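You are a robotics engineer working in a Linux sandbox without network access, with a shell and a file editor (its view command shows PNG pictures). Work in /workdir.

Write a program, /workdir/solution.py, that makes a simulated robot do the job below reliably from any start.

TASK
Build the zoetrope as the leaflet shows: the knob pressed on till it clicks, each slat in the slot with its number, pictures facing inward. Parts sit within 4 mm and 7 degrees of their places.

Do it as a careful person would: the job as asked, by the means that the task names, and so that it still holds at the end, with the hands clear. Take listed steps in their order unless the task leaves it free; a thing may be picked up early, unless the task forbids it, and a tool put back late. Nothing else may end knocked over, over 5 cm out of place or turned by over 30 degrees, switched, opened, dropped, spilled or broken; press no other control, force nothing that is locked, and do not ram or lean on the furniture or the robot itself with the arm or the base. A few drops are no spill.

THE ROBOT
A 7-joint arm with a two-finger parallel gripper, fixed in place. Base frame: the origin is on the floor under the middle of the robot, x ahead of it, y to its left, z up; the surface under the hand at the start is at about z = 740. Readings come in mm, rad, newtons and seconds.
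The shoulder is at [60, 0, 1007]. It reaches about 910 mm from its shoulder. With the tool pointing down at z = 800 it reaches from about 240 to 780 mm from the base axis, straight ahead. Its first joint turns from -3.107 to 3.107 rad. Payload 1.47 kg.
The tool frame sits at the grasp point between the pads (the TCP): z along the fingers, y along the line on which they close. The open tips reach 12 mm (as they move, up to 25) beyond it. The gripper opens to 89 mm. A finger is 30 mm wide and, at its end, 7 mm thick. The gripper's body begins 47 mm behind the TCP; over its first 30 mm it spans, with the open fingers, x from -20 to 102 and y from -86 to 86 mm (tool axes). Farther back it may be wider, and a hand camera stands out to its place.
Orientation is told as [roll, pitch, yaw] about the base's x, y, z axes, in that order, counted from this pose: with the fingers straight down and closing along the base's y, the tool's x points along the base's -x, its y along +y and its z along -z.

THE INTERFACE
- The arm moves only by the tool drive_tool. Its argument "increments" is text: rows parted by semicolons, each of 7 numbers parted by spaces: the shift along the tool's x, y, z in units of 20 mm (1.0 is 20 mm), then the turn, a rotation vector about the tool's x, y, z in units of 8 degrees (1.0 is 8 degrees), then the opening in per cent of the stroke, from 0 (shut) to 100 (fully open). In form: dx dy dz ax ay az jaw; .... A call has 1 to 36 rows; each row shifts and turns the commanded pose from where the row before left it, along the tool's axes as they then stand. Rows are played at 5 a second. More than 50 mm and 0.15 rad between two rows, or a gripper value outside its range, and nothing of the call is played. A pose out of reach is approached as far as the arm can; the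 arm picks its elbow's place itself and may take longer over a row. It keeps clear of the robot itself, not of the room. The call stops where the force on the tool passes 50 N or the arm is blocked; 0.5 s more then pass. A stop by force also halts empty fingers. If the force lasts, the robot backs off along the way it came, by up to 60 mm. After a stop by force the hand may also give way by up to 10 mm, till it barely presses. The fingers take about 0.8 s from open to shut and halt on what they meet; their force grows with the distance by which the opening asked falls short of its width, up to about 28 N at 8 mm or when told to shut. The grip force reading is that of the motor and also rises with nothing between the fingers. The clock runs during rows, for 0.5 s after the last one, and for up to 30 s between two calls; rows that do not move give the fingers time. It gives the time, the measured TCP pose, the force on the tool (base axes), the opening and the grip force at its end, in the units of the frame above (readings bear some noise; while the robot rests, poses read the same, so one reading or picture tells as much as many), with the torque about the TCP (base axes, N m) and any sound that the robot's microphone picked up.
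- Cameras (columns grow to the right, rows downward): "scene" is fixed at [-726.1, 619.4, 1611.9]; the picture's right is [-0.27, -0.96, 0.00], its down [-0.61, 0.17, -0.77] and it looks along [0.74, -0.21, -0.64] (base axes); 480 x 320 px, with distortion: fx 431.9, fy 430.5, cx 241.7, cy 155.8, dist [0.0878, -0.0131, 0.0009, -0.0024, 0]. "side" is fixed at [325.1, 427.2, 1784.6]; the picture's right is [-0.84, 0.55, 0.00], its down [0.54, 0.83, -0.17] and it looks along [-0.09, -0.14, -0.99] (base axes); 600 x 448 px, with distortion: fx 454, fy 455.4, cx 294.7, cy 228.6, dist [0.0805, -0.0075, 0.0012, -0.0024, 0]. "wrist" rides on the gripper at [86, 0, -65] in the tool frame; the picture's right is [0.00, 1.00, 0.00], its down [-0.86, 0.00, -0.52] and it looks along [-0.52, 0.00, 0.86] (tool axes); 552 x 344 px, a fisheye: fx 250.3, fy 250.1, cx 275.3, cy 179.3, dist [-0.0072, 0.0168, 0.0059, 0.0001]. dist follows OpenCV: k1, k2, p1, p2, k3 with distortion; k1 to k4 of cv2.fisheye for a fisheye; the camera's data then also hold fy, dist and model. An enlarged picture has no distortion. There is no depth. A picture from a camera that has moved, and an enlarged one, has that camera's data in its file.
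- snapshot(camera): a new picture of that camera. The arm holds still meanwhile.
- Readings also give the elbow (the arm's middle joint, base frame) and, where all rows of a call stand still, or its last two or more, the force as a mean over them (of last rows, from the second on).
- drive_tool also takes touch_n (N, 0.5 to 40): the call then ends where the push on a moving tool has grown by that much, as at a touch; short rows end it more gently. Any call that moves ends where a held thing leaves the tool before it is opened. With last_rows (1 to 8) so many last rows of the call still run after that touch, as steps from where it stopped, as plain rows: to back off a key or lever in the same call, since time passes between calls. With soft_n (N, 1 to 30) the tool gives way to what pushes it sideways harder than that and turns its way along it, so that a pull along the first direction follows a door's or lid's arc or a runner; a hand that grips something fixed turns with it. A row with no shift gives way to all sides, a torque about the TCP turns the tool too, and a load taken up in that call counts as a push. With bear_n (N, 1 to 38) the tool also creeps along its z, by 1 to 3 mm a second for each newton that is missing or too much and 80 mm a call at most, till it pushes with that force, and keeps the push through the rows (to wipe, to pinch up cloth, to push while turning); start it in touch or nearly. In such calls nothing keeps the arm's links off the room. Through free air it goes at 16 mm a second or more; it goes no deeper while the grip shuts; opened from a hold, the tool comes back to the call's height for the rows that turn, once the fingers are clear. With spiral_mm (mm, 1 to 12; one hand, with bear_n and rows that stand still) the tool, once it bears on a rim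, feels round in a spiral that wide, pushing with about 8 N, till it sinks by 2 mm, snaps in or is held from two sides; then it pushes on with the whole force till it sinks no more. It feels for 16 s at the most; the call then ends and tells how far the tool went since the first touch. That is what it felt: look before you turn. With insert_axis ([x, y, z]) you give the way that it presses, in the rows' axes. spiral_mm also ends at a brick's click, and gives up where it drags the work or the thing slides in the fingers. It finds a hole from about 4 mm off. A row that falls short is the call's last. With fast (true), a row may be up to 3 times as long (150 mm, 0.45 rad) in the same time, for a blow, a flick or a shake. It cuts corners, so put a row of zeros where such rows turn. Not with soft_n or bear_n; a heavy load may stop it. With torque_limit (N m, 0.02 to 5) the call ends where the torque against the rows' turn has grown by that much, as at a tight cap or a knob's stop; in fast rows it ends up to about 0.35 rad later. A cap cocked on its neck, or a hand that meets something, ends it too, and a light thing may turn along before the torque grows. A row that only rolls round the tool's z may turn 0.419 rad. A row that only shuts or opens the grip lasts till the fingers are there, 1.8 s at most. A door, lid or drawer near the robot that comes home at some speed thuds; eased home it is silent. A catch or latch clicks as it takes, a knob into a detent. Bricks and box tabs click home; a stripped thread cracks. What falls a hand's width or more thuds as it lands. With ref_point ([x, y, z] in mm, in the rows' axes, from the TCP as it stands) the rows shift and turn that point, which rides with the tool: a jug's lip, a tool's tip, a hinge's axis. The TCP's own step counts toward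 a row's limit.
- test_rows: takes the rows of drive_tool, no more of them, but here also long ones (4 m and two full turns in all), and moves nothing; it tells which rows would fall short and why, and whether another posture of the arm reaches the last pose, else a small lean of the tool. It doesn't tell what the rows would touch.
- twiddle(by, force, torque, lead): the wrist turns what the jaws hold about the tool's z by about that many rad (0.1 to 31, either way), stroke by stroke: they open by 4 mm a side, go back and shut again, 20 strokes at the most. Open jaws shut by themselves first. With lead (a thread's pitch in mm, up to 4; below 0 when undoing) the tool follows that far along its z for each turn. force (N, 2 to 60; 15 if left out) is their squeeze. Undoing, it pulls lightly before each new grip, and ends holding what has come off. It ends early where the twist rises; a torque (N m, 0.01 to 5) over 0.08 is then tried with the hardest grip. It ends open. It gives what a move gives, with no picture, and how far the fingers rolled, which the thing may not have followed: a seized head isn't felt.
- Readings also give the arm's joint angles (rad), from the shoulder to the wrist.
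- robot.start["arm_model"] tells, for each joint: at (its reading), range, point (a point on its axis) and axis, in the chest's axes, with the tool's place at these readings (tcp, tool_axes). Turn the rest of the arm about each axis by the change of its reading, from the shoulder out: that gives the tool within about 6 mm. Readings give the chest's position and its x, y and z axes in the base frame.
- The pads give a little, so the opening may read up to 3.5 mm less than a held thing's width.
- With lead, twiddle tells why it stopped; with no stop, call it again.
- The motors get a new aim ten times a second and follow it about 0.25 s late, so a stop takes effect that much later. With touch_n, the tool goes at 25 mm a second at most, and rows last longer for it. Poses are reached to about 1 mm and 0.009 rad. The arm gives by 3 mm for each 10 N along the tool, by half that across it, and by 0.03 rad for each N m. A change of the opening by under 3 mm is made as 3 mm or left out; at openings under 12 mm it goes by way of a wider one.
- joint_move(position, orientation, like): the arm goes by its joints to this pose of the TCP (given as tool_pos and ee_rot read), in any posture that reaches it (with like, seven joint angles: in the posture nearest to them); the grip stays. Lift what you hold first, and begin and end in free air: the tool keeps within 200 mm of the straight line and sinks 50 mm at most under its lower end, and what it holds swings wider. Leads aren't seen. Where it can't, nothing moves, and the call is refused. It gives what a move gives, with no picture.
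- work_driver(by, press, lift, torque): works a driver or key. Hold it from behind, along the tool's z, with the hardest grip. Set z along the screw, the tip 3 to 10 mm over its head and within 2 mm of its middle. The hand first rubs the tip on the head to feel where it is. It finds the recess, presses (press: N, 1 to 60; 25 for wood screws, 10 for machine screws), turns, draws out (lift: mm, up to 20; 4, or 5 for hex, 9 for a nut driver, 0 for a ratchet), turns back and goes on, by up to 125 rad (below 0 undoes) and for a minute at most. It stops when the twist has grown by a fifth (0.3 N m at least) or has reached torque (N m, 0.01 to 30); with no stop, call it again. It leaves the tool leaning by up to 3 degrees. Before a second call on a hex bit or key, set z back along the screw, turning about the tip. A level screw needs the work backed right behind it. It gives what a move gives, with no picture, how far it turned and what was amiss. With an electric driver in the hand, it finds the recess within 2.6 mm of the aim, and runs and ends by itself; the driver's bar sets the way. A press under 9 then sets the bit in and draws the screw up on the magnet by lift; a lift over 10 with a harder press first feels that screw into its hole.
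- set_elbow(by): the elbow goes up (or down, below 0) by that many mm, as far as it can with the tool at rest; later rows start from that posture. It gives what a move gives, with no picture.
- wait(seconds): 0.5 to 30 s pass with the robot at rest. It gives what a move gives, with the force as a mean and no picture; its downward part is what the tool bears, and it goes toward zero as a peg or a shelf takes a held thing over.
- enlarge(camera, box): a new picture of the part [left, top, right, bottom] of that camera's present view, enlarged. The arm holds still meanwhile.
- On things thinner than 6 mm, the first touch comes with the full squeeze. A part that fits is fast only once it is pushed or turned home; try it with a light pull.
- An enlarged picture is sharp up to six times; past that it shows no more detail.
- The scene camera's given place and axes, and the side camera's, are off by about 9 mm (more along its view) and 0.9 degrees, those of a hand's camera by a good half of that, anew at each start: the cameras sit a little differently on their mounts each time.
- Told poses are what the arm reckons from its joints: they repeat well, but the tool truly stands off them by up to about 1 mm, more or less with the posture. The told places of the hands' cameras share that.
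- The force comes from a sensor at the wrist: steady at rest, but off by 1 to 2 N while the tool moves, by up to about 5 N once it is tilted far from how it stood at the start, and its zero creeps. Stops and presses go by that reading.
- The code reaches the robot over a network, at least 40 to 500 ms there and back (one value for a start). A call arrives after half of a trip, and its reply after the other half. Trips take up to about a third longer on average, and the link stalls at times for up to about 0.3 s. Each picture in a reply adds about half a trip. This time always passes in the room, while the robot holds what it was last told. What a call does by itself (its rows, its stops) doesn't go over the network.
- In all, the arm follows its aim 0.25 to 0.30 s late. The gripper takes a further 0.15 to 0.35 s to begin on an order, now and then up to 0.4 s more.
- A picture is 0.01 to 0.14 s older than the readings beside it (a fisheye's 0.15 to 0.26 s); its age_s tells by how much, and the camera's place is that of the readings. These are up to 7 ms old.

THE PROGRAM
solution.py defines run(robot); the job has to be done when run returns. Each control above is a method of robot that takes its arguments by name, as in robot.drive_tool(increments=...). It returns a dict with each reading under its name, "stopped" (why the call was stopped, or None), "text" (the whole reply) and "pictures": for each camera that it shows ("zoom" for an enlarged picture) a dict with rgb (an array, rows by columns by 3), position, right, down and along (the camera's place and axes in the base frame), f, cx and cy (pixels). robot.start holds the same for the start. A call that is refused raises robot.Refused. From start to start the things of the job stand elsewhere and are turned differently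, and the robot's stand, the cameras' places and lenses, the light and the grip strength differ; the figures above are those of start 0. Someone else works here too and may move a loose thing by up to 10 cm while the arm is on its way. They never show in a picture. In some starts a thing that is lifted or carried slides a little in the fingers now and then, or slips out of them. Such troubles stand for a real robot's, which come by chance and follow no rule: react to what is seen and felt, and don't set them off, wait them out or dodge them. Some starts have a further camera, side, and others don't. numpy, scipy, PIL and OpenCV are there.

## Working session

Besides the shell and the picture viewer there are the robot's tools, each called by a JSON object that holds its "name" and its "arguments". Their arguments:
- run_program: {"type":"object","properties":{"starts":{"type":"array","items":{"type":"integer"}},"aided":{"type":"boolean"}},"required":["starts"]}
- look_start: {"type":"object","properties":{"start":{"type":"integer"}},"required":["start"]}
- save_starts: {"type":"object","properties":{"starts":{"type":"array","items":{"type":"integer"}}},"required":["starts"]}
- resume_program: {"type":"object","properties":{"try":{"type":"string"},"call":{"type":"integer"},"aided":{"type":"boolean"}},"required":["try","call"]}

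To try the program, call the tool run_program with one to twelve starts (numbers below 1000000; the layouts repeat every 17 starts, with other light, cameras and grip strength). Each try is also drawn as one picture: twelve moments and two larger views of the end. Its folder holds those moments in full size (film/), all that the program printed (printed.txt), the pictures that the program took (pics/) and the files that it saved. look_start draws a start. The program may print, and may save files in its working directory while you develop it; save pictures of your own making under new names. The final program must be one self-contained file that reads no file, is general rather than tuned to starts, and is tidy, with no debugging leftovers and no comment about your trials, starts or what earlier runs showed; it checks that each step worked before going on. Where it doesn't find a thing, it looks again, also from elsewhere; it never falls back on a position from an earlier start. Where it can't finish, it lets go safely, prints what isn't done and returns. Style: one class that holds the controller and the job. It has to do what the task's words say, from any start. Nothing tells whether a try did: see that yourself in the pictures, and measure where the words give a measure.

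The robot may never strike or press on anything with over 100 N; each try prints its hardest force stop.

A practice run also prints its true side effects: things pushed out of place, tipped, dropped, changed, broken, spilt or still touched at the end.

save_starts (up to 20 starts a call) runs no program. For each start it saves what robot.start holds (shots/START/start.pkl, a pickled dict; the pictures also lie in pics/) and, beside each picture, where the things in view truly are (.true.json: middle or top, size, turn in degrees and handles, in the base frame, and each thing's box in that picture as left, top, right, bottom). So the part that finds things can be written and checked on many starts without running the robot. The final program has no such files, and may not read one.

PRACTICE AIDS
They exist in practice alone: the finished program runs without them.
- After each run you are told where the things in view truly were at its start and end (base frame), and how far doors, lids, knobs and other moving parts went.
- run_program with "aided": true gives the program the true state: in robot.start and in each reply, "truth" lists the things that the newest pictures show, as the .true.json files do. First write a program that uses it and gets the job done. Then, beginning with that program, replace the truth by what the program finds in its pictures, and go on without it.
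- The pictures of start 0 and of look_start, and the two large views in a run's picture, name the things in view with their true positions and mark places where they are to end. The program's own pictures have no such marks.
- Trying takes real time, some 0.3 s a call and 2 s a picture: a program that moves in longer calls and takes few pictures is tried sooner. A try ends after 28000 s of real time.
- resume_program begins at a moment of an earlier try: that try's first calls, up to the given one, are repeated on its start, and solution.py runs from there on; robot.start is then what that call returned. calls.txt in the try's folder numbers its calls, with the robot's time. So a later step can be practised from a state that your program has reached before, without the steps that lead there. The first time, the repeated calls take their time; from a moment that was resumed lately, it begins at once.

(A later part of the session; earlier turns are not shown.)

```bash
cd /workdir; cat src/a_head.py
```

```text
"""Builds the zoetrope: collar, bearing, turntable, weight, sleeve, knob, twelve slats.

Lengths are in mm and angles in rad. A pose is a 4 x 4 matrix in the base frame. Every
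thing is measured by fitting its outline to enlarged pictures of the wrist camera.
"""
from functools import lru_cache
from itertools import product
from types import SimpleNamespace

import cv2
import numpy as np
from scipy.ndimage import gaussian_filter, maximum_filter, median_filter
from scipy.optimize import least_squares, linear_sum_assignment
from scipy.spatial.transform import Rotation

UP = np.array([0., 0., 1.])
DEGREE = np.pi / 180

# The robot
SHOULDER = np.array([60., 0., 1007.])
ARM_LENGTH, WRIST_BACK, WRIST_OFFSET = 641, 247, 76
HEADING_LIMIT = 152 * DEGREE
FINGERS_DOWN = np.diag([-1., 1., -1.])
STROKE = 88.8

# The kit. A round thing is a list of cylinders (radius, bottom, top) about its own z,
# and of further circles (radius, height) that show on its faces.
TABLE_LEVEL, MAT_THICKNESS = 740, 9
BORE, FILLET = 4.3, 1.4
SPINDLE_TOP, BOSS_TOP = 117, 33.7
ROUND = {
    'collar': ([(11, -5, 5)], [(BORE, -5), (BORE, 5)]),
    'bearing': ([(13, -4.5, 4.5)], [(r, h) for r in (BORE, 7, 10.5) for h in (-4.5, 4.5)]),
    'weight': ([(22, -5, 5)], [(BORE, -5), (BORE, 5)]),
    'sleeve': ([(9, -7, 7)], [(BORE, -7), (BORE, 7)]),
    'knob': ([(9, -17.5, -4.5), (12.95, -4.5, 4.4)], [(BORE, -17.5)]),
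    'turntable': ([(15, -17, 7)], [(BORE, 7)]),
    'base': ([(60, 0, 9.5), (4, BOSS_TOP, SPINDLE_TOP - 2)], [(13, BOSS_TOP), (3, SPINDLE_TOP)]),
}
FLOOR, RIM = -17, -3.6
BULK = {'turntable': [(93.5, -22, RIM)], 'base': [(40, 0, 17), (19, 0, BOSS_TOP)]}
SLOT_RADIUS, SLOT_EDGES, NUMBER_RADIUS = 85, (78.1, 81.5, 88.5, 91.8), 64
STACK = ['collar', 'bearing', 'turntable', 'weight', 'sleeve', 'knob']
SMALL_PARTS = [name for name in STACK if name != 'turntable']
SLAT, HOLDER = np.array([40., 3., 80.]), np.array([50., 13.5, 12.])
PICTURE_SIDE, PICTURE_BOTTOM, PICTURE_TOP = 19, -24.5, 39
SLATS = [f'slat {number}' for number in range(1, 13)]
HOLDERS = [f'holder {number}' for number in range(1, 13)]
SLAT_ORDER = [f'slat {number}' for number in (1, 2, 3, 4, 5, 6, 12, 11, 10, 9, 8, 7)]

# The handling
GAP, HOVER, LEAST_LEAN, ELBOW_ROOM = 13, 46, -33 * DEGREE, 135
SLAT_OPENING, SLAT_OVERLAP, SLAT_HOVER, SLAT_ASIDE = 14, 24, 104, 25
MOST_SLANT, LIFT = 62 * DEGREE, 32


class Unfinished(Exception):
    """A step that could not be done."""


class Dropped(Exception):
    """The held thing has left the fingers."""


# Geometry

def unit(vectors):
    return vectors / (np.linalg.norm(vectors, axis=-1, keepdims=True) + 1e-12)


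def wrap(angle):
    return (angle + np.pi) % (2 * np.pi) - np.pi


def bearing_of(vector):
    return np.arctan2(vector[1], vector[0])


def level(angle):
    return np.array([np.cos(angle), np.sin(angle), 0.])


def turn(vector):
    return Rotation.from_rotvec(vector).as_matrix()


def turn_vector(matrix):
    return Rotation.from_matrix(matrix).as_rotvec()


def pose(position=(0, 0, 0), rotation=np.eye(3)):
    matrix = np.eye(4)
    matrix[:3, :3], matrix[:3, 3] = rotation, position
    return matrix


def inverse(frame):
    return np.linalg.inv(frame)


def raised(frame, height):
    return pose(height * UP) @ frame


def turned(frame, vector):
    """A pose turned about its own origin and axes."""
    return frame @ pose(rotation=turn(vector))


def carry(frame, points):
    return np.asarray(points) @ frame[:3, :3].T + frame[:3, 3]


def tilt_of(frame):
    return np.arccos(np.clip(frame[2, 2], -1, 1))


def distance(first, second):
    return np.linalg.norm(first[:3, 3] - second[:3, 3])


def span(reach, step=1.):
    return np.arange(-reach, reach + step / 2, step)


def apart(first, second):
    """The level distance between two poses."""
    return np.linalg.norm(first[:2, 3] - second[:2, 3])


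def grid(*axes):
    return np.stack(np.meshgrid(*axes, indexing='ij'), -1).reshape(-1, len(axes)).astype(float)


def corners_of(size):
    return grid(*[(-.5, .5)] * 3) * size


def best_of(trials):
    """The one of the tuples that begins with the highest score."""
    return max(trials, key=lambda trial: trial[0])


# Pictures

def camera_frame(picture):
    left, _, right = np.linalg.svd(np.c_[picture['right'], picture['down'], picture['along']])
    return pose(picture['position'], left @ right)


def make_view(picture, mount=np.eye(4)):
    """A picture with the pose of its camera, corrected by the mount's error."""
    told = camera_frame(picture)
    rgb, f, cx, cy = (picture[key] for key in ('rgb', 'f', 'cx', 'cy'))
    if np.any(picture.get('dist', 0)):
        lens = np.array([[f, 0, cx], [0, picture['fy'], cy], [0, 0, 1]])
        rgb = cv2.undistort(rgb, lens, np.array(picture['dist'], float))
    return SimpleNamespace(rgb=rgb, told=told, frame=told @ mount, f=f, centre=np.array([cx, cy]), cache={})


def project(view, points):
    local = (np.asarray(points) - view.frame[:3, 3]) @ view.frame[:3, :3]
    return view.centre + view.f * local[..., :2] / np.maximum(local[..., 2:], 1)


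def on_level(view, pixels, height):
    rays = np.c_[(pixels - view.centre) / view.f, np.ones(len(pixels))] @ view.frame[:3, :3].T
    return view.frame[:3, 3] + rays * ((height - view.frame[2, 3]) / rays[:, 2:])


def within(view, pixels, margin=3):
    return ((pixels > margin) & (pixels < np.array(view.rgb.shape[1::-1]) - 1 - margin)).all(-1)


def pixels_per_mm(view, point):
    return view.f / max((point - view.frame[:3, 3]) @ view.frame[:3, 2], 1)


def flatten(view, plane, width, height, scale):
    """What the view shows of the plane's x and y, with its origin in the middle and y upward."""
    rows, columns = np.mgrid[:round(height * scale) + 1, :round(width * scale) + 1] / scale
    local = np.stack([columns - width / 2, height / 2 - rows, 0 * rows], -1)
    pixels = project(view, carry(plane, local)).astype(np.float32)
    image = cv2.remap(view.rgb, pixels, None, cv2.INTER_LINEAR, borderMode=cv2.BORDER_REPLICATE)
    return image, within(view, pixels), local


def is_green(rgb):
    red, green, blue = np.moveaxis(cv2.GaussianBlur(rgb, (0, 0), 1) + 4., -1, 0)
    return (green > 1.13 * red) & (green > .93 * blue) & (green > 30)


def is_red(rgb):
    red, green, blue = np.moveaxis(rgb + 4., -1, 0)
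    return (red > 1.25 * green) & (red > 1.15 * blue) & (green < 1.15 * blue + 8)


def is_plain(rgb):
    """Black, grey or white, under any light."""
    red, green, blue = np.moveaxis(cv2.GaussianBlur(rgb, (0, 0), 1) + 10., -1, 0)
    return (green < 1.1 * red) & (red < 1.2 * blue) & (red < 1.15 * green)


def sample(image, view, points, outside=0):
    """What an image of the view's size holds where the points show."""
    pixels = project(view, points)
    shown = within(view, pixels)
    columns, rows = np.moveaxis(np.rint(pixels * shown[..., None]).astype(int), -1, 0)
    return np.where(shown, image[rows, columns], outside)


def silhouette(view, pieces):
    """The pixels that convex pieces cover, each given by its points."""
    mask = np.zeros(view.rgb.shape[:2], np.uint8)
    for points in pieces:
        points = points[(points - view.frame[:3, 3]) @ view.frame[:3, 2] > 10]
        if len(points):
            cv2.fillConvexPoly(mask, cv2.convexHull(np.rint(project(view, points)).astype(np.int32)), 1)
    return mask > 0


def blobs(mask, opening):
    """The mask's patches, largest first, each as its pixels."""
    mask = cv2.morphologyEx(mask.astype(np.uint8), cv2.MORPH_OPEN, np.ones((opening, opening)))
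    count, labels, stats, _ = cv2.connectedComponentsWithStats(mask)
    order = sorted(range(1, count), key=lambda label: -stats[label, cv2.CC_STAT_AREA])
    return [np.argwhere(labels == label)[:, ::-1] for label in order[:8]]


def smoothed(view):
    if 'smooth' not in view.cache:
        view.cache['smooth'] = cv2.GaussianBlur(16 * np.sqrt(view.rgb + np.float32(6)), (0, 0), 1)
    return view.cache['smooth']


def edge_field(view, blur):
    """Per pixel a complex number: its size tells how clear an edge is, its angle twice the normal's."""
    blur = round(max(blur, .6) * 2) / 2
    if blur not in view.cache:
        dy, dx = np.gradient(smoothed(view), axis=(0, 1))
        energy = (dx * dx + dy * dy).sum(2)
        field = ((dx + 1j * dy) ** 2).sum(2) / (energy + 4 + 6 * np.median(energy))
        view.cache[blur] = gaussian_filter(field.astype(np.complex64), blur)
    return view.cache[blur]


# Outlines

def size_of(name):
    return HOLDER if name.startswith('holder') else SLAT


def round_outline(name, eye):
    """Points and tangents of the edges that an eye sees of a round thing, in the thing's frame."""
    cylinders, circles = ROUND[name]
    circles = [circle for circle in circles if abs(eye[2] - circle[1]) > .25 * np.linalg.norm(eye)]
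    rims = [(radius, height) for radius, *ends in cylinders for height in ends]
    points, tangents = [], []
    for radius, height in circles + (rims[:-1] if name in ('knob', 'base') else rims):
        angles = np.linspace(0, 2 * np.pi, int(min(12 + 2 * radius, 90)), endpoint=False)
        points.append(np.c_[radius * np.cos(angles), radius * np.sin(angles), 0 * angles + height])
        tangents.append(np.c_[-np.sin(angles), np.cos(angles), 0 * angles])
    slope = np.hypot(*eye[:2]) / np.linalg.norm(eye)
    for (radius, bottom, top), side in product(cylinders, (-1, 1)):
        angle = bearing_of(eye) + side * np.arccos(min(radius / (np.hypot(*eye[:2]) + 1e-9), 1))
        heights = np.linspace(bottom, top, int(min((top - bottom) * slope / 1.8, 16)) + 2)[1:-1]
        points.append(radius * level(angle) + np.outer(heights, UP))
        tangents.append(np.outer(np.ones_like(heights), UP))
    if name == 'turntable':
        for angle in np.arange(12) * np.pi / 6:
            points.append(grid(SLOT_EDGES, np.linspace(-17, 17, 6), [RIM]) @ turn(angle * UP).T)
            tangents.append(np.tile(level(angle + np.pi / 2), (len(points[-1]), 1)))
    points, tangents = np.vstack(points), np.vstack(tangents)
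    rays = unit(eye - points) + 1e-9
    flat = (rays[:, :2] ** 2).sum(1)
    nearest = -(points[:, :2] * rays[:, :2]).sum(1) / flat
    seen = np.ones(len(points), bool)
    for radius, bottom, top in cylinders + BULK.get(name, []):
        square = nearest ** 2 - ((points[:, :2] ** 2).sum(1) - (radius - .02) ** 2) / flat
        chord = np.sqrt(np.maximum(square, 0))
        ends = (np.array([[bottom], [top]]) - points[:, 2]) / rays[:, 2]
        enters = np.maximum(np.maximum(nearest - chord, ends.min(0)), 0)
        seen &= np.minimum(nearest + chord, ends.max(0)) - enters < .05
    for (radius, _, top), (wider, *_) in zip(cylinders, cylinders[1:]):
        if wider > radius:
            seen &= (points[:, 2] != top) | (np.hypot(*points[:, :2].T) > radius + .1)
    edges = [(points[seen], tangents[seen])] + ([rounded_rim(*rims[-1], eye)] if name == 'knob' else [])
    return map(np.vstack, zip(*edges))


def rounded_rim(radius, height, eye):
    """The same for the skyline of a rounded upper rim."""
    radial = np.array([level(angle) for angle in np.arange(36) * np.pi / 18])
    centres, tangents = (radius - FILLET) * radial + (height - FILLET) * UP, np.cross(UP, radial)
    normals = unit(np.cross(tangents, eye - centres))
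    normals *= np.sign((normals * (radial + UP)).sum(1, keepdims=True))
    seen = np.minimum(normals[:, 2], (normals * radial).sum(1)) > -.15
    return (centres + FILLET * normals)[seen], tangents[seen]


def box_outline(name, eye):
    """The same for a holder, a slat or a slat's nearer side: x along its width, y out of its back, z up."""
    half = size_of(name) / 2
    edges, corners = [], []
    if name == 'slat side':
        corners = half * [(np.sign(eye[0]), *signs) for signs in ((-1, -1), (-1, 1), (1, 1), (1, -1))]
    else:
        for axis, signs in product(range(3), product((-1, 1), repeat=2)):
            others = [other for other in range(3) if other != axis]
            faces = sum(sign * eye[other] > half[other] for sign, other in zip(signs, others))
            if faces == 1 or faces == 2 and axis == 1:
                ends = np.outer([-1, 1], half)
                ends[:, others] = signs * half[others]
                edges.append(ends)
    if name == 'slat' and eye[1] < -.2 * np.linalg.norm(eye):
        corners = np.array([[PICTURE_SIDE * side, -half[1], height] for side, height in
                            ((-1, PICTURE_BOTTOM), (-1, PICTURE_TOP), (1, PICTURE_TOP), (1, PICTURE_BOTTOM))])
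    points, tangents = [], []
    for first, last in edges + list(zip(corners, np.roll(corners, 1, 0))):
        count = int(np.clip(np.linalg.norm(last - first) / 3, 4, 20))
        points.append(first + np.outer((np.arange(count) + .5) / count, last - first))
        tangents.append(np.tile(unit(last - first), (count, 1)))
    return np.vstack(points), np.vstack(tangents)


def outline(name, frame, view, keep=None):
    """A thing's visible edges: their points, pixels and normals in the picture."""
    eye = (view.frame[:3, 3] - frame[:3, 3]) @ frame[:3, :3]
    points, tangents = (round_outline if name in ROUND else box_outline)(name, eye)
    points, tangents = carry(frame, points), tangents @ frame[:3, :3].T
    if keep:
        kept = keep(points, view)
        points, tangents = points[kept], tangents[kept]
    pixels = project(view, points)
    return points, pixels, unit(project(view, points + .01 * tangents) - pixels)[:, ::-1] * [1, -1]


def support(name, frame, views, shifts=np.zeros((1, 3)), slack=0., keep=None):
    """How well the pictures' edges bear out a thing's outline (1 at best), for each shift of it."""
    total, count = np.zeros(len(shifts)), np.zeros(len(shifts))
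    centre = frame[:3, 3]
    for view in views:
        _, pixels, normals = outline(name, frame, view, keep)
        field = edge_field(view, slack * pixels_per_mm(view, centre))
        pixels = pixels + (project(view, centre + shifts) - project(view, centre))[:, None]
        shown = within(view, pixels)
        columns, rows = np.moveaxis(np.rint(pixels * shown[..., None]).astype(int), -1, 0)
        directions = (normals @ [1, -1j]) ** 2
        sectors = np.rint(np.angle(directions) * 3 / np.pi).astype(int) % 6
        weights = 1 / (np.bincount(sectors)[sectors] + 5)
        total += ((field[rows, columns] * directions).real * shown) @ weights
        count += np.maximum(shown @ weights, .3 * weights.sum())
    return total / np.maximum(count, .1)


def edge_offsets(view, pixels, normals, reach):
    """How far along each normal the best edge lies, and a weight for it."""
    steps = np.arange(-reach - 1, reach + 1.1, .5)
    where = (pixels[:, None] + steps[:, None] * normals[:, None]).astype(np.float32)
    profile = cv2.remap(smoothed(view), where, None, cv2.INTER_CUBIC, borderMode=cv2.BORDER_REPLICATE)
    slope, steps = np.linalg.norm(profile[:, 2:] - profile[:, :-2], axis=2), steps[1:-1]
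    before, middle, after = slope[:, :-2], slope[:, 1:-1], slope[:, 2:]
< truncated lines 363-425 >
...) - centre) @ mat[:2, :2]
    sides = []
    for axis in (0, 1):
        bands = np.rint(local[:, 1 - axis] / 15)
        strips = [local[bands == band, axis] for band in np.unique(bands)]
        sides.append([np.percentile([strip.min() for strip in strips], 30),
                      np.percentile([strip.max() for strip in strips], 70)])
    return mat @ pose([*np.mean(sides, 1), 0]), np.diff(sides)[:, 0] / 2


def fit_mount(base, views, mount):
    """Fits the base and, in place, the camera's mount: first to the red patch's rim, then to all edges."""
    rims = [cv2.convexHull(blobs(is_red(view.rgb), 5)[0])[:, 0] for view in views]

    def misfit(values):
        mount[:] = pose(values[2:5], turn(values[5:] / 100))
        errors = [values[5:], values[2:5] / 20]
        for view, rim in zip(views, rims):
            view.frame = view.told @ mount
            points = on_level(view, rim[within(view, rim)], base[2, 3] + 7)
            errors.append(np.linalg.norm(points[:, :2] - values[:2], axis=1) - 60.5)
        return np.concatenate(errors)

    values = least_squares(misfit, np.r_[base[:2, 3], np.zeros(6)], loss='soft_l1').x
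    misfit(values)
    return fit('base', pose([*values[:2], base[2, 3]]), views, [9, 9, 9, 1e-4, 1e-4, 1e-4],
               (4, 3, 3, 2, 2, 1.5, 1, .7, .7), mount=mount)


def standing_out(view, plane, half):
    """Places on the plane that differ from their surroundings both along and across it."""
    image, shown, local = flatten(view, plane, *(2 * half), .5)
    lab = cv2.cvtColor(image, cv2.COLOR_RGB2LAB) * np.float32([.6, 1.5, 1.5])
    contrast = np.min([np.linalg.norm(lab - median_filter(lab, size), axis=2)
                       for size in ((55, 1, 1), (1, 55, 1))], 0)
    contrast = np.minimum(contrast, 35) * shown * np.where(is_green(image), .25, 1)
    found = []
    for size in (2.2, 6):
        strength = gaussian_filter(contrast, size)
        peaks = (strength == maximum_filter(strength, 11)) & (strength > 8)
        found += zip(strength[peaks], carry(plane, local[peaks]))
    return found


def attitudes(name):
    """The ways in which a round part may lie."""
    found = []
    for tilt in range(0, 181 if name == 'knob' else 91, 15):
        count = max(round(18 * np.sin(tilt * DEGREE)), 1)
        sweep = np.pi if tilt == 90 and name != 'knob' else 2 * np.pi
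        found += [turn(level(angle) * tilt * DEGREE) for angle in np.arange(count) * sweep / count]
    return found


def depth_of(name, rotation):
    """How far a thing reaches below its origin."""
    if name not in ROUND:
        return np.abs(rotation[2]) @ SLAT / 2
    upright = rotation[2, 2]
    return max(radius * np.sqrt(max(1 - upright ** 2, 0)) - end * upright
               for radius, *ends in ROUND[name][0] + BULK.get(name, []) for end in ends)


def colour_of(name, frame, views):
    """The median colour of a round part in each view."""
    radius, bottom, top = ROUND[name][0][-1]
    rings = [(radius + BORE) / 2 * level(angle) + height * UP
             for angle, height in grid(np.arange(24) * np.pi / 12, np.linspace(bottom, top, 3))]
    colours = []
    for view in views:
        pixels = project(view, carry(frame, rings))
        columns, rows = np.rint(pixels[within(view, pixels)]).astype(int).T
        if len(rows):
            colours.append(np.median(view.rgb[rows, columns], 0))
    return colours


def colour_fits(name, colour):
    """Whether a part can show this colour, under any light."""
    red, green, blue = colour + 6
    if name == 'knob':
        return red > 1.12 * green and red > 1.08 * blue and green < 1.2 * blue
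    if name == 'sleeve':
        return blue > 1.15 * green and blue > 1.3 * red
    if name == 'weight':
        return blue < .8 * min(red, green) and red < 1.6 * green or green > 200
    spread = max(red, green, blue) / min(red, green, blue)
    return spread < 1.5 and (name == 'bearing' or green > 90)


def search_part(name, place, views, levels, reach=8):
    """The best fit of a round part near a place, and its support."""
    steps = span(reach, 1.6)
    shifts = grid(steps, steps, levels)
    trials = []
    for rotation in attitudes(name):
        frame = pose([*place[:2], depth_of(name, rotation)], rotation)
        centre = pose(shifts.mean(0)) @ frame
        scores = support(name, centre, views, shifts - shifts.mean(0), slack=.8)
        trials.append((scores.max(), pose(shifts[scores.argmax()]) @ frame))
    trials.sort(key=lambda trial: -trial[0])
    fits = [fit(name, frame, views, [1, 1, 1, .1, .1, 1e-4]) for _, frame in trials[:4]]
    scores = [support(name, frame, views)[0] for frame in fits]
    return max(scores), fits[int(np.argmax(scores))]


def settle(name, frame, views, spread, steps, keep=None):
    """Fits a thing that may be off its pose by the steps along its own axes. Gives the support too."""
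    shifts = grid(*steps) @ frame[:3, :3].T
    scores = support(name, frame, views, shifts, .6, keep)
    fits = [fit(name, start, views, spread, (1.2, 1, .7, .5, .5), keep)
            for start in (frame, pose(shifts[scores.argmax()]) @ frame)]
    scores = [support(name, frame, views, keep=keep)[0] for frame in fits]
    return max(scores), fits[int(np.argmax(scores))]


def settle_standing(frame, view, steps, keep):
    """The same for a slat that stands in a slot, in which it may lean."""
    foot, plain = pose((5 - SLAT[2] / 2) * UP), is_plain(view.rgb)
    shifts = grid(*steps) @ frame[:3, :3].T
    inner = grid(span(18, 6), span(1, 2), [0, 39.5])
    trials = []
    for lean in span(7, .35) * DEGREE:
        leaning = turned(frame @ foot, [lean, 0, 0]) @ inverse(foot)
        scores = support('slat', leaning, [view], shifts, .3, keep)
        scores *= .5 + .5 * sample(plain, view, carry(leaning, inner) + shifts[:, None]).mean(1)
        trials.append((scores.max(), pose(shifts[scores.argmax()]) @ leaning))
    return best_of(trials)


def settle_hanging(frame, view):
    """Fits a slat in the fingers by the narrow side that it shows: its long edges, then its two ends."""
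    score, across = settle('slat side', frame, [view], [.001, 2, .001, .02, .001, .001], ([0], span(2, .4), [0]))
    frame = across if score > .3 else frame
    side = np.sign(carry(inverse(frame), view.frame[:3, 3])[0])
    ends = grid([side * SLAT[0] / 2], span(.7, .7), span(SLAT[2] / 2, SLAT[2]))
    along = unit(np.diff(project(view, carry(frame, ends[:2])), axis=0))[0]
    edges = (edge_field(view, 1) * (along @ [1, -1j]) ** 2).real
    shifts = grid(span(3, .2), [0], np.arange(-15, 3, .2))
    scores = sample(edges, view, carry(frame, ends + shifts[:, None])).mean(1)
    return frame @ pose(shifts[np.argmax(scores - .03 * shifts[:, 0] ** 2 - .008 * np.abs(shifts[:, 2]))])


def showing(views, point, margin=12):
    return [view for view in views if within(view, project(view, point), margin)]


def scan_slats(views, mat, half):
    """Poses of upright slats on the mat with their support, the clearest first."""
    greens = [is_green(view.rgb) for view in views]

    def upper(points, _view):
        return points[:, 2] > mat[2, 3] + 30

    def hides_mat(frame):
        hidden = [0]
        for view, green in zip(views, greens):
            pixels = project(view, carry(frame, grid(span(15, 10), [0], span(30, 10))))
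            columns, rows = np.rint(pixels[within(view, pixels)]).astype(int).T
            hidden += list(~green[rows, columns])
        return np.mean(hidden) ** 2

    steps = np.arange(-21, 21, 1.5)
    shifts = grid(steps, steps, [0]) @ mat[:3, :3].T
    trials = []
    for tile in grid(*(np.arange(21 - size, size + 20, 42) for size in half), [SLAT[2] / 2]):
        frame = pose(carry(mat, tile), mat[:3, :3] @ turn(-np.pi / 2 * UP))
        scores = support('slat', frame, showing(views, frame[:3, 3] + 35 * UP), shifts, .8, upper)
        frame = pose(shifts[scores.argmax()]) @ frame
        trials.append((scores.max() * hides_mat(frame), frame))
    fits = []
    for _, frame in sorted(trials, key=lambda trial: -trial[0])[:50]:
        score, frame = settle('slat', frame, showing(views, frame[:3, 3] + 35 * UP), [2, 2, .5, .01, .003, .02],
                              (span(12), span(3), [0]), upper)
        fits.append((score * hides_mat(frame), frame))
    found = []
    for score, frame in sorted(fits, key=lambda trial: -trial[0]):
        if all(distance(frame, other) > 45 for _, other in found):
            found.append((score, frame))
    return found


def search_slat(views, evidence, floor, seed=0):
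    """The pose in which a slat covers most of the evidence for it (1) and least against it (below 0)."""
    seeds = np.vstack([on_level(view, np.argwhere(signs > 0)[:, ::-1], floor + 12) for view, signs in zip(views, evidence)])
    if not len(seeds):
        return 0, None
    random, count = np.random.default_rng(seed), 5000
    skin = grid(np.linspace(-19, 19, 6), [0], np.linspace(-39, 39, 11))
    spread = np.array([14, 14, 5, .35, .2, .1])
    trials = np.c_[random.choice(seeds[:, :2], count), random.uniform(-MAT_THICKNESS, 4, count),
                   random.uniform(-np.pi, np.pi, count), random.uniform(-1, np.pi / 2, count).clip(0), np.zeros(count)]
    trials[::10, 2] = random.uniform(0, 70, count // 10)
    trials[::7, 5] = random.uniform(-np.pi / 2, np.pi / 2, len(trials[::7]))
    for stage in range(12):
        trials += random.normal(size=trials.shape) * spread * .78 ** stage
        trials[:, 2] = trials[:, 2].clip(-MAT_THICKNESS - 2)
        rotations = Rotation.from_euler('ZXY', trials[:, 3:]).as_matrix() @ turn([-np.pi / 2, 0, 0])
        centres = np.c_[trials[:, :2], floor + trials[:, 2] + np.abs(rotations[:, 2]) @ SLAT / 2]
        points = centres[:, None] + skin @ rotations.transpose(0, 2, 1)
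        scores = -trials[:, 2].clip(0) / 400
        for view, signs in zip(views, evidence):
            sight = unit(view.frame[:3, 3] - centres)
            area = np.abs(np.einsum('ni,nij->nj', sight, rotations)) @ (SLAT[1] / SLAT)
            scores += sample(signs, view, points).mean(1) * (area + .1)
        order = np.argsort(-scores)
        trials = np.repeat(trials[order[:count // 10]], 10, 0)
    return scores[order[0]], pose(centres[order[0]], rotations[order[0]])


def turn_right_way(frame, views):
    """Of the four like poses of a slat, the one that has its picture and its number where they show."""
    def brightness(frame, view, heights, share):
        points = carry(frame, grid(span(15), [0], np.arange(*heights)))
        return np.percentile(np.log(sample(view.rgb.min(2), view, points) + 20.), share)

    def likeness(frame):
        total = .3 * frame[2, 2]
        for view in showing(views, frame[:3, 3]):
            facing = -unit(view.frame[:3, 3] - frame[:3, 3]) @ frame[:3, 1]
            total += facing * (brightness(frame, view, (-20, 20), 75) - np.log(130))
            total += abs(facing) * (brightness(frame, view, (26, 38), 96) - brightness(frame, view, (-38, -26), 96))
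        return total

    return max((turned(frame, np.pi * axis) for axis in np.eye(4, 3)), key=likeness)


def rough_turntable(views, mat, half):
    """Where a dark disc of the turntable's size lies, and in which view it shows best."""
    disc = cv2.circle(np.zeros((113, 113), np.float32), (56, 56), 55, -1, -1)
    cv2.circle(disc, (56, 56), 47, 1, -1)
    best, place = .45, None
    for view in views:
        plane = raised(mat, 12)
        image, shown, local = flatten(view, plane, *(2 * half + 160), .5)
        dark = (~is_green(image) & (np.ptp(image, axis=2) < 30) & (image.max(2) < 150) & shown).astype(np.float32)
        scores = cv2.filter2D(dark, -1, disc / (disc > 0).sum(), borderType=cv2.BORDER_CONSTANT)
        scores *= (np.abs(local[..., :2]) < half).all(2)
        if scores.max() > best:
            best, place = scores.max(), carry(plane, local.reshape(-1, 3)[scores.argmax()])
    return None if place is None else pose([*place[:2], mat[2, 3] + depth_of('turntable', np.eye(3))])


def slot_frame(number):
    """A seated slat's pose in the turntable's frame, whose x points at slot 1."""
    angle = (1 - number) * np.pi / 6
    return pose(SLOT_RADIUS * level(angle) + (FLOOR + SLAT[2] / 2) * UP, turn((angle - np.pi / 2) * UP))


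def strokes(grey):
    """The thin bright lines of a picture with 4 pixels a mm, from 0 to 1."""
    lines = cv2.morphologyEx(np.float32(grey), cv2.MORPH_TOPHAT, np.ones((17, 17)))
    return np.clip(lines / max(np.percentile(lines, 97), 1) * 1.4 - .4, 0, 1)


def number_band(view, table):
    """The turntable's ring of numbers, unrolled clockwise from its x at a quarter degree a column."""
    radii, angles = np.meshgrid(NUMBER_RADIUS + np.arange(36, -37, -1) / 4, np.arange(1440) * -DEGREE / 4, indexing='ij')
    local = np.stack([radii * np.cos(angles), radii * np.sin(angles), 0 * radii + FLOOR], -1)
    pixels = project(view, carry(table, local)).astype(np.float32)
    return strokes(cv2.remap(view.rgb, pixels, None, cv2.INTER_LINEAR).min(2))


def turn_to_numbers(view, table, band=None):
    """Turns a turntable's pose so that its x points at the 1: by a known band, or by the wide 10, 11, 12."""
    seen = number_band(view, table)
    if band is not None:
        spectrum = (np.fft.rfft(seen) * np.fft.rfft(band).conj()).sum(0)
        return turned(table, -np.fft.irfft(spectrum).argmax() * DEGREE / 4 * UP)
    ink = seen.sum(0)
    first = round(-np.angle(np.fft.rfft(ink)[12]) / 12 / DEGREE * 4)
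    widths = np.roll(ink, 60 - first).reshape(12, 120) @ np.linspace(-1, 1, 120) ** 2
    first += 120 * np.argmax(sum(np.roll(widths, back) for back in (1, 2, 3)))
    return turned(table, -first * DEGREE / 4 * UP)


def glyph(ink):
    """A number's strokes, cut out and brought to one height."""
    count, labels, stats, _ = cv2.connectedComponentsWithStats((ink > .35).astype(np.uint8))
    if count < 2:
        return np.zeros((24, 44), np.float32)
    tall = 1 + np.flatnonzero(stats[1:, cv2.CC_STAT_HEIGHT] > .7 * stats[1:, cv2.CC_STAT_HEIGHT].max())
    left, top, width, height = cv2.boundingRect(np.isin(labels, tall).astype(np.uint8))
    scale = height / 20
    cut = np.array([[scale, 0, left + (width - 1) / 2 - 21.5 * scale], [0, scale, top + (height - 1) / 2 - 11.5 * scale]])
    image = cv2.warpAffine(cv2.GaussianBlur(ink, (0, 0), scale), cut, (44, 24), flags=cv2.WARP_INVERSE_MAP | cv2.INTER_LINEAR)
    return (image - image.mean()) / (np.linalg.norm(image - image.mean()) + 1e-6)


def table_glyphs(view, table):
    planes = [table @ slot_frame(number) @ pose([0, NUMBER_RADIUS - SLOT_RADIUS, -SLAT[2] / 2]) for number in range(1, 13)]
    return [glyph(strokes(flatten(view, plane, 23, 17, 4)[0].min(2))) for plane in planes]


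def slat_glyph(view, slat):
    """The number in the upper part of a slat's picture."""
    plane = slat @ pose([5, -SLAT[1] / 2, 28.5], turn([np.pi / 2, 0, 0]))
    return glyph(strokes(-60 * np.log(flatten(view, plane, 25, 18, 4)[0].max(2) + 10.)))
```

```bash
cd /workdir; sed -n 360,428p src/a_head.py; cat src/b_arm.py src/c_class.py
```

```text
    profile = cv2.remap(smoothed(view), where, None, cv2.INTER_CUBIC, borderMode=cv2.BORDER_REPLICATE)
    slope, steps = np.linalg.norm(profile[:, 2:] - profile[:, :-2], axis=2), steps[1:-1]
    before, middle, after = slope[:, :-2], slope[:, 1:-1], slope[:, 2:]
    merit = middle * (middle >= np.maximum(before, after)) / (1 + 2 * (steps[1:-1] / reach) ** 2)
    best = np.arange(len(pixels)), merit.argmax(1)
    fraction = (before - after)[best] / ((before - 2 * middle + after)[best] - 1e-6) / 4
    weights = merit[best] ** 2 / (merit[best] ** 2 + 6) * within(view, pixels)
    return steps[1:-1][best[1]] + np.clip(fraction, -.25, .25), weights


def fit(name, frame, views, spread, reaches=(2, 1.5, 1, .7, .5, .5), keep=None, mount=None):
    """Moves a thing's outline onto the edges. spread: how far it may shift and turn, in its own axes.

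    Given a mount, the camera's mount is fitted too, in place.
    """
    start = frame
    stiffness = np.r_[np.square(spread) ** -1., np.full(6, 1e12 if mount is None else 1e-3)]
    for reach in reaches:
        rows, offsets, weights, bounds = [], [], [], []
        for view in views:
            points, pixels, normals = outline(name, frame, view, keep)
            if not within(view, pixels).any():
                continue
            window = max(reach * pixels_per_mm(view, frame[:3, 3]), 2)
            offset, weight = edge_offsets(view, pixels, normals, window)
            seen, own = carry(inverse(view.frame), points), carry(inverse(frame), points)
            slope = np.c_[normals * view.f, -(normals * (pixels - view.centre)).sum(1)] / seen[:, 2:]
            own_slope = slope @ view.frame[:3, :3].T @ frame[:3, :3]
            rows.append(np.c_[own_slope, np.cross(own, own_slope), -slope, -np.cross(seen, slope)])
            offsets.append(offset)
            weights.append(weight)
            bounds.append(np.full(len(offset), max(window / 4, .6)))
        if not rows:
            break
        rows, offsets, weights, bounds = map(np.concatenate, (rows, offsets, weights, bounds))
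        back = inverse(frame) @ start
        pull = stiffness * np.r_[back[:3, 3], turn_vector(back[:3, :3]), np.zeros(6)]
        step = np.zeros(12)
        for scale in (3, 2, 1, 1, 1):
            weighted = rows.T * weights / (1 + ((offsets - rows @ step) / (scale * bounds)) ** 2)
            step = np.linalg.solve(weighted @ rows + np.diag(stiffness), weighted @ offsets + pull)
        frame = frame @ pose(step[:3], turn(step[3:6]))
        if mount is not None:
            mount[:] = mount @ pose(step[6:9], turn(step[9:]))
            for view in views:
                view.frame = view.told @ mount
    return frame


# Finding things

def find_mat(views, height):
    """The green mat's pose (x away from the robot) and half size."""
    points = []
    for view in views:
        patches = blobs(is_green(view.rgb), 3)
        for patch in patches:
            if len(patch) > .1 * len(patches[0]) and len(patch) > 300:
                points.append(on_level(view, patch, height)[:, :2])
    if not points:
        return None
    centre, size, angle = cv2.minAreaRect(np.vstack(points).astype(np.float32))
    outward = level(angle * DEGREE + (np.pi / 2 if size[0] > size[1] else 0))
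    outward *= np.sign(outward[:2] @ (centre - SHOULDER[:2]))
    mat = pose([*centre, height], turn(bearing_of(outward) * UP))
    local = (np.vstack(points) - centre) @ mat[:2, :2]
    sides = []
    for axis in (0, 1):
        bands = np.rint(local[:, 1 - axis] / 15)


# The arm and the gripper

def tool_pose(position, heading, lean=0.):
    """Fingers down and the camera toward the heading, then the fingers swung toward it by lean."""
    return pose(position, turn((heading + np.pi) * UP) @ FINGERS_DOWN @ turn([0, lean, 0]))


def to_polar(tool):
    """Radius, azimuth, height, swing and heading: paths in these keep the last joint in its range."""
    offset = tool[:3, 3] - SHOULDER
    azimuth = bearing_of(offset)
    rotation = turn(-azimuth * UP) @ tool[:3, :3]
    swing = unit(np.cross(rotation[:, 2], UP)) * np.arccos(np.clip(-rotation[2, 2], -1, 1))
    heading = bearing_of(turn(-swing) @ rotation[:, 0])
    return np.r_[np.hypot(*offset[:2]), azimuth, tool[2, 3], swing[:2], heading]


def from_polar(polar):
    radius, azimuth, height, *swing, heading = polar
    rotation = turn(azimuth * UP) @ turn([*swing, 0]) @ tool_pose((0, 0, 0), heading)[:3, :3]
    return pose(SHOULDER * [1, 1, 0] + radius * level(azimuth) + height * UP, rotation)


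def reachable(tool, spare=0):
    wrist = tool[:3, 3] - WRIST_BACK * tool[:3, 2] - SHOULDER
    x, y, z = wrist @ tool[:3, :3]
    return (np.hypot(z, np.hypot(x, y) - WRIST_OFFSET) < ARM_LENGTH - spare
            and abs(np.arctan2(y, x)) < HEADING_LIMIT and abs(to_polar(tool)[5]) < HEADING_LIMIT
            and np.hypot(*wrist[:2]) > 215 and np.hypot(*(tool[:3, 3] - SHOULDER)[:2]) > 200)


def fingertips(opening):
    """How far the tips stand beyond the TCP."""
    return np.sqrt(55 ** 2 - (opening / 2 - 8.9) ** 2) - 30


def loft(*sections):
    """Points over the skin of a body, given by rectangles (z, x from, x to, y from, y to) from its lowest on."""
    points = []
    for first, last in zip(sections, sections[1:]):
        for z, *sides in np.linspace(first, last, int(np.abs(np.subtract(last, first)).max() / 7) + 2):
            xs, ys = (np.linspace(*ends, int(abs(ends[1] - ends[0]) / 7) + 2) for ends in (sides[:2], sides[2:]))
            points += [grid(xs, sides[2:] if points else ys, [z]), grid(sides[:2], ys[1:-1], [z])]
    return np.vstack(points)


@lru_cache
def hand_points(opening, closed=None):
    """Points over the hand in the tool's frame, from an opening down to a closed one."""
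    closed = opening if closed is None else closed
    tips, inner = max(fingertips(opening), fingertips(closed)), closed / 2
    finger = loft(*((tips - back, -half, half, inner, opening / 2 + thickness) for back, half, thickness in
                    ((0, 15.5, 7), (17, 15.5, 8), (21, 17, 14), (30, 17, 20), (40, 17, 31), (50, 15, 42), (72, 10, 51))))
    body = loft((-47, -22, 22, -52, 52), (-80, -30, 30, -54, 54), (-150, -38, 38, -50, 50), (-175, -46, 46, -60, 60))
    plug = loft((-80, -56, -30, -18, 18), (-120, -56, -30, -18, 18))
    camera = loft(*((z, near, far, -14, 14) for z, near, far in
                    ((-58, 92, 100), (-72, 74, 108), (-83, 70, 112), (-96, 55, 92), (-125, 25, 45))))
    wrist = [radius * level(angle) - back * UP for back, radius in ((185, 80), (200, 115)) for angle in np.arange(0, 6.3, .07)]
    return np.vstack([finger, finger * [1, -1, 1], body, plug, camera, wrist])


def pieces_of(name):
    """Points round each convex piece of a thing, in its own frame."""
    if name not in ROUND:
        return [grid(*(np.linspace(-size / 2, size / 2, count) for size, count in zip(size_of(name), (5, 2, 9))))]
    cylinders = ROUND[name][0] + BULK.get(name, [])
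    return [np.array([radius * level(angle) + height * UP for height in ends
                      for angle in np.linspace(0, 2 * np.pi, int(radius) + 8)]) for radius, *ends in cylinders]


def width_of(name, hold=None):
    """A thing's width between the pads; a slat's depends on its pose in the tool's frame."""
    return 2 * ROUND[name][0][-1][0] if name in ROUND else SLAT[np.argmax(np.abs(hold[1, :3]))]


def between_pads(hold, name):
    """A thing's pose in the tool's frame once the pads have centred and squared it."""
    if name in ROUND:
        square = np.cross(hold[:3, 2], unit(hold[:3, 2] * [1, 0, 1]))
    else:
        across = hold[:3, np.argmax(np.abs(hold[1, :3]))]
        square = np.cross(across, [0, np.sign(across[1]), 0])
    return pose(hold[:3, 3] * [1, 0, 1], turn(square) @ hold[:3, :3])


def slat_grip(side, lean):
    """The tool's pose in a slat's frame when it holds it by its upper end."""
    middle = tool_pose((SLAT[2] - SLAT_OVERLAP) / 2 * UP, side, lean)
    return middle @ pose((SLAT_OVERLAP / 2 - fingertips(SLAT[1])) * UP)


def edge_grip(side, slant, height, offset):
    """The same when it holds it by its long edges, at that height of the slat and that far off the pads' middle."""
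    return tool_pose(height * UP, side * np.pi / 2, slant) @ pose([offset, 0, 8 - fingertips(SLAT[0])])


def reading_pose(reading):
    return pose(reading['tool_pos'], Rotation.from_euler('xyz', reading['ee_rot']).as_matrix() @ FINGERS_DOWN)


class ZoetropeBuilder:
    """The controller and the job."""

    def __init__(self, robot):
        self.robot = robot
        self.reading = robot.start
        self.tool = reading_pose(robot.start)
        self.opening = STROKE
        self.lens = robot.start['pictures']['wrist']
        self.told_camera = inverse(self.tool) @ camera_frame(self.lens)
        self.mount = np.eye(4)
        self.mat = self.mat_half = None
        self.things = {}
        self.held = self.hold = None
        self.band = self.glyphs = None
        self.done = []

    # Moving

    def drive(self, frames=(), rest=2, pace=45, **options):
        """Plays straight moves through the frames. Tells whether the arm got to the end."""
        rows, last = [], self.tool
        for frame in frames:
            step = inverse(last) @ frame
            shift, spin = step[:3, 3], turn_vector(step[:3, :3])
            count = int(max(np.linalg.norm(shift) / pace, np.linalg.norm(spin) / .14)) + 1
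            rows += [np.r_[shift @ turn(spin * row / count) / 20, spin / DEGREE / 8] / count for row in range(count)]
            last = frame
        jaw = np.clip(100 * self.opening / STROKE, 0, 100)
        rows = [' '.join(f'{value:.5f}' for value in (*row, jaw)) for row in rows + [np.zeros(6)] * rest]
        for first in range(0, len(rows), 36):
            self.reading = self.robot.drive_tool(increments=';'.join(rows[first:first + 36]), **options)
            if self.held and ('left the tool' in self.reading['text']
                              or self.reading['opening'] < max(width_of(self.held, self.hold) - 7, 1)):
                self.tool = reading_pose(self.reading)
                self.things[self.held] = self.tool @ self.hold
                self.held = None
                raise Dropped
            if self.reading['stopped'] or 'out of reach' in self.reading['text']:
                self.tool = reading_pose(self.reading)
                return False
        self.tool = last
        return True

    def descend(self, height, pace, touch, slack=0., tries=1):
        """Goes straight down, and on after a touch that leaves it short. Tells whether it came within the slack."""
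        for _ in range(tries):
            if self.drive([raised(self.tool, height - self.tool[2, 3])], pace=pace, touch_n=touch):
                return True
            self.note('touch', self.tool[2, 3] - height)
            if self.tool[2, 3] < height + slack:
                return True
        return False

    def set_opening(self, opening):
        self.opening = opening
        self.drive(rest=4)

    def ground(self, points):
        """The level of the mat or the table under the points."""
        on_mat = (np.abs(carry(inverse(self.mat), points)[..., :2]) < self.mat_half).all(-1)
        return self.mat[2, 3] - MAT_THICKNESS * ~on_mat

    def bodies(self, without=()):
        """The convex pieces of all known things. A slat in the drum counts as thicker, since it may lean."""
        return [carry(frame, points * [1, 5 if name in SLATS and name in self.done else 1, 1])
                for name, frame in self.things.items() if name not in without and name != self.held
                for points in pieces_of(name)]

    def relief(self, margin, without=()):
        """A function that gives the height of what stands under points, all things widened by the margin."""
        cell, extent = 2, 700
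        into_mat = inverse(self.mat)
        outward, along = np.mgrid[-extent:extent:cell, -extent:extent:cell]
        on_mat = (abs(outward) < self.mat_half[0] + 2) & (abs(along) < self.mat_half[1] + 2)
        leaflet = np.minimum((outward - self.mat_half[0] - 35 + margin) * 1.45, 230)
        heights = np.maximum(MAT_THICKNESS * on_mat, leaflet) + self.mat[2, 3] - MAT_THICKNESS
        for points in self.bodies(without):
            cells = (carry(into_mat, points)[:, 1::-1] + extent) / cell
            hull = cv2.convexHull(np.rint(cells).astype(np.int32))
            mask = cv2.fillConvexPoly(np.zeros(heights.shape, np.uint8), hull, 1)
            cv2.polylines(mask, [hull], True, 1, max(round(2 * margin / cell), 1))
            heights[(mask > 0) & (heights < points[:, 2].max())] = points[:, 2].max()

        def under(points):
            cells = np.rint((carry(into_mat, points)[:, :2] + extent) / cell).astype(int)
            return heights[tuple(np.clip(cells, 0, len(heights) - 1).T)]
        return under

    @staticmethod
    def clearance(tool, points, under):
        points = carry(tool, points)
        return (points[:, 2] - under(points)).min()

    def back_off(self, tool, points, under, limit, room=2.):
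        """Draws a tool's pose back along its z till the points have that much room; None past the limit."""
        back = 0
        while back < limit:
            lack = room - self.clearance(tool @ pose(-back * UP), points, under)
            if lack <= 0:
                return tool @ pose(-back * UP)
            back += max(lack, .3)
        return None

    @staticmethod
    def in_sight(point, eye, under):
        ray = point + np.outer(np.arange(2, 150, 3), unit(eye - point))
        return (ray[:, 2] > under(ray))[:int(np.linalg.norm(eye - point) / 3)].all()

    def travel(self, goal, near=3):
        """Goes to a pose over everything that is in the way."""
        points = hand_points(self.opening)
        if self.held:
            points = np.vstack([points, carry(self.hold, np.vstack(pieces_of(self.held)))])
        under = self.relief(20)
        for attempt in range(4):
            if attempt == 2:
                self.take_posture()
            first = to_polar(self.tool)
            change = to_polar(goal) - first
            sweep = abs(change[1]) + abs(change[5]) + np.hypot(*change[3:5])
            count = int(max(np.hypot(change[0], change[1] * first[0]) / 38, sweep / .13)) + 1
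            frames = [from_polar(first + change * step / count) for step in range(count + 1)]
            lifts = np.array([max(18 - self.clearance(frame, points, under), 0) for frame in frames])
            lifts = np.minimum(np.maximum.accumulate(lifts), np.maximum.accumulate(lifts[::-1])[::-1])
            path = [raised(frame, lift) for frame, lift in zip(frames, lifts)]
            self.drive(path[int(lifts[0] < 1):] + [goal] * int(lifts[-1] > 0), rest=3)
            error = inverse(self.tool) @ reading_pose(self.reading)
            shift, spin = error[:3, 3], turn_vector(error[:3, :3])
            share = .6 if np.linalg.norm(np.r_[shift, 150 * spin]) < 2 else 1
            self.tool = self.tool @ pose(share * shift, turn(share * spin))
            if distance(self.tool, goal) < near:
                return
        raise Unfinished('the arm cannot get to a pose that it needs')

    def take_posture(self):
        """Brings the arm to its elbow-up posture, high over the table."""
        height = self.mat[2, 3] + 290
        if self.tool[2, 3] < height - 60:
            self.drive([raised(self.tool, height - 40 - self.tool[2, 3])])
        for azimuth, radius in product((self.tool, self.mat), (420, 360)):
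            azimuth = bearing_of(azimuth[:3, 3] - SHOULDER)
            goal = from_polar([radius, azimuth, height, 0, 0, 0])
            angles = Rotation.from_matrix(goal[:3, :3] @ FINGERS_DOWN).as_euler('xyz')
            try:
                self.reading = self.robot.joint_move(position=goal[:3, 3].tolist(), orientation=angles.tolist(),
                                                     like=[azimuth, -.3, 0, 2.1, 0, 1.3, 0])
            except self.robot.Refused:
                continue
            self.tool = reading_pose(self.reading) if self.reading['stopped'] else goal
            self.note('posture', np.array(self.reading['joint angles']))
            return

    def mind_posture(self):
        """The shoulder's joints drift against each other; this brings them back before one meets its end."""
        angles = self.reading['joint angles']
        if max(abs(angles[0] - bearing_of(self.tool[:3, 3] - SHOULDER)), abs(angles[2])) > .9:
            self.take_posture()

    # Looking

    def look(self, target, radius):
        """An enlarged picture of a ball round the target, from where the hand is."""
        local = carry(inverse(self.tool @ self.told_camera @ self.mount), target)
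        angle = np.arctan2(np.hypot(*local[:2]), local[2])
        middle = np.array([self.lens['cx'], self.lens['cy']]) + self.lens['f'] * angle * unit(local[:2])
        half = max(self.lens['f'] * np.arctan(radius / np.linalg.norm(local)), 40)
        size = np.array(self.lens['rgb'].shape[1::-1])
        box = np.r_[np.clip(middle - half, 0, size - 40), np.clip(middle + half, 40, size)]
        reply = self.robot.enlarge(camera='wrist', box=[int(value) for value in box])
        return make_view(reply['pictures']['zoom'], self.mount)

    def look_from(self, eye, target, radius):
        """Takes the camera as near to the eye as it can, with the target clear of the fingers, and looks."""
        camera = self.told_camera @ self.mount
        points, under = hand_points(self.opening), self.relief(20)
        now, radial = to_polar(self.tool), level(bearing_of(eye - SHOULDER))
        options = []
        for away, up in ((0, 0), (-30, 0), (30, 0), (0, 40), (-70, 0), (70, 0), (-40, 70), (-130, 40)):
            place = eye + away * radial + up * UP
            width = np.arctan(radius / np.linalg.norm(target - place))
            for heading, lean in product(np.arange(-150, 151, 15) * DEGREE, np.array([0, 15, 30, 42]) * DEGREE):
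                tool = tool_pose(place, bearing_of(radial) + heading, lean) @ pose(-camera[:3, 3])
                x, y, z = carry(inverse(tool @ camera), target)
                misfit = (max(abs(np.arctan2(x, z)) + width - 50 * DEGREE, 0)
                          + max(abs(np.arctan2(y, z) + 12 * DEGREE) + width - 27 * DEGREE, 0))
                if reachable(tool, 5) and self.clearance(tool, points, under) > 18:
                    change = to_polar(tool) - now
                    motion = abs(change[5]) + 2 * np.hypot(*change[3:5])
                    options.append((25 * misfit + motion + np.hypot(away, up) / 12, tool))
            if options and min(cost for cost, _ in options) < 2.5:
                break
        if not options:
            raise Unfinished('no place for the camera')
        self.travel(min(options, key=lambda option: option[0])[1], near=60)
        return self.look(target, radius)

    def find_mat_roughly(self):
        """Finds the mat with the fixed cameras."""
        for camera in ('scene', 'side'):
            picture = self.robot.start['pictures'].get(camera)
            if picture:
                found = find_mat([make_view(picture)], TABLE_LEVEL + MAT_THICKNESS)
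                if found:
                    self.mat, self.mat_half = found
                    return
        raise Unfinished('the mat is not in sight')

    def find_base_roughly(self):
        for along in (0, 200, -200):
            target = carry(self.mat, [0, along, 0])
            view = self.look_from(target + 360 * UP, target, 190)
            for patch in blobs(is_red(view.rgb), 5):
                points = on_level(view, patch, self.mat[2, 3] + 9)[:, :2].astype(np.float32)
                centre, radius = cv2.minEnclosingCircle(points)
                if 50 < radius < 75 and cv2.contourArea(cv2.convexHull(points)) > 2.3 * radius ** 2:
                    return pose([*centre, self.mat[2, 3]])
        raise Unfinished('the base is not in sight')

    def calibrate(self):
        """Measures the base and the camera's mount together, from several sides."""
        base = self.things['base'] = self.find_base_roughly()
        tip = carry(base, SPINDLE_TOP * UP)
        views = []
        for heading, lean, spot in ((-110, 0, (0, 0, 62)), (0, 0, (65, -65, 70)), (0, 0, (65, 65, 70)),
                                    (0, 32, (10, 0, 70)), (0, 0, (0, 0, 62)), (110, 0, (0, 0, 62))):
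            tool = tool_pose(tip, bearing_of(tip - SHOULDER) + heading * DEGREE, lean * DEGREE) @ pose(-np.array(spot))
            while not reachable(tool) and np.linalg.norm(tool[:3, 3] - tip) < 200:
                tool = pose(-10 * level(bearing_of(tip - SHOULDER))) @ tool
            self.travel(tool)
            views.append(self.look(carry(base, 45 * UP), 85))
        self.things['base'] = fit_mount(base, views, self.mount)
        self.note('cal', self.things['base'][:3, 3], self.mount[:3, 3], support('base', self.things['base'], views))
        return support('base', self.things['base'], views)[0] > .65
```

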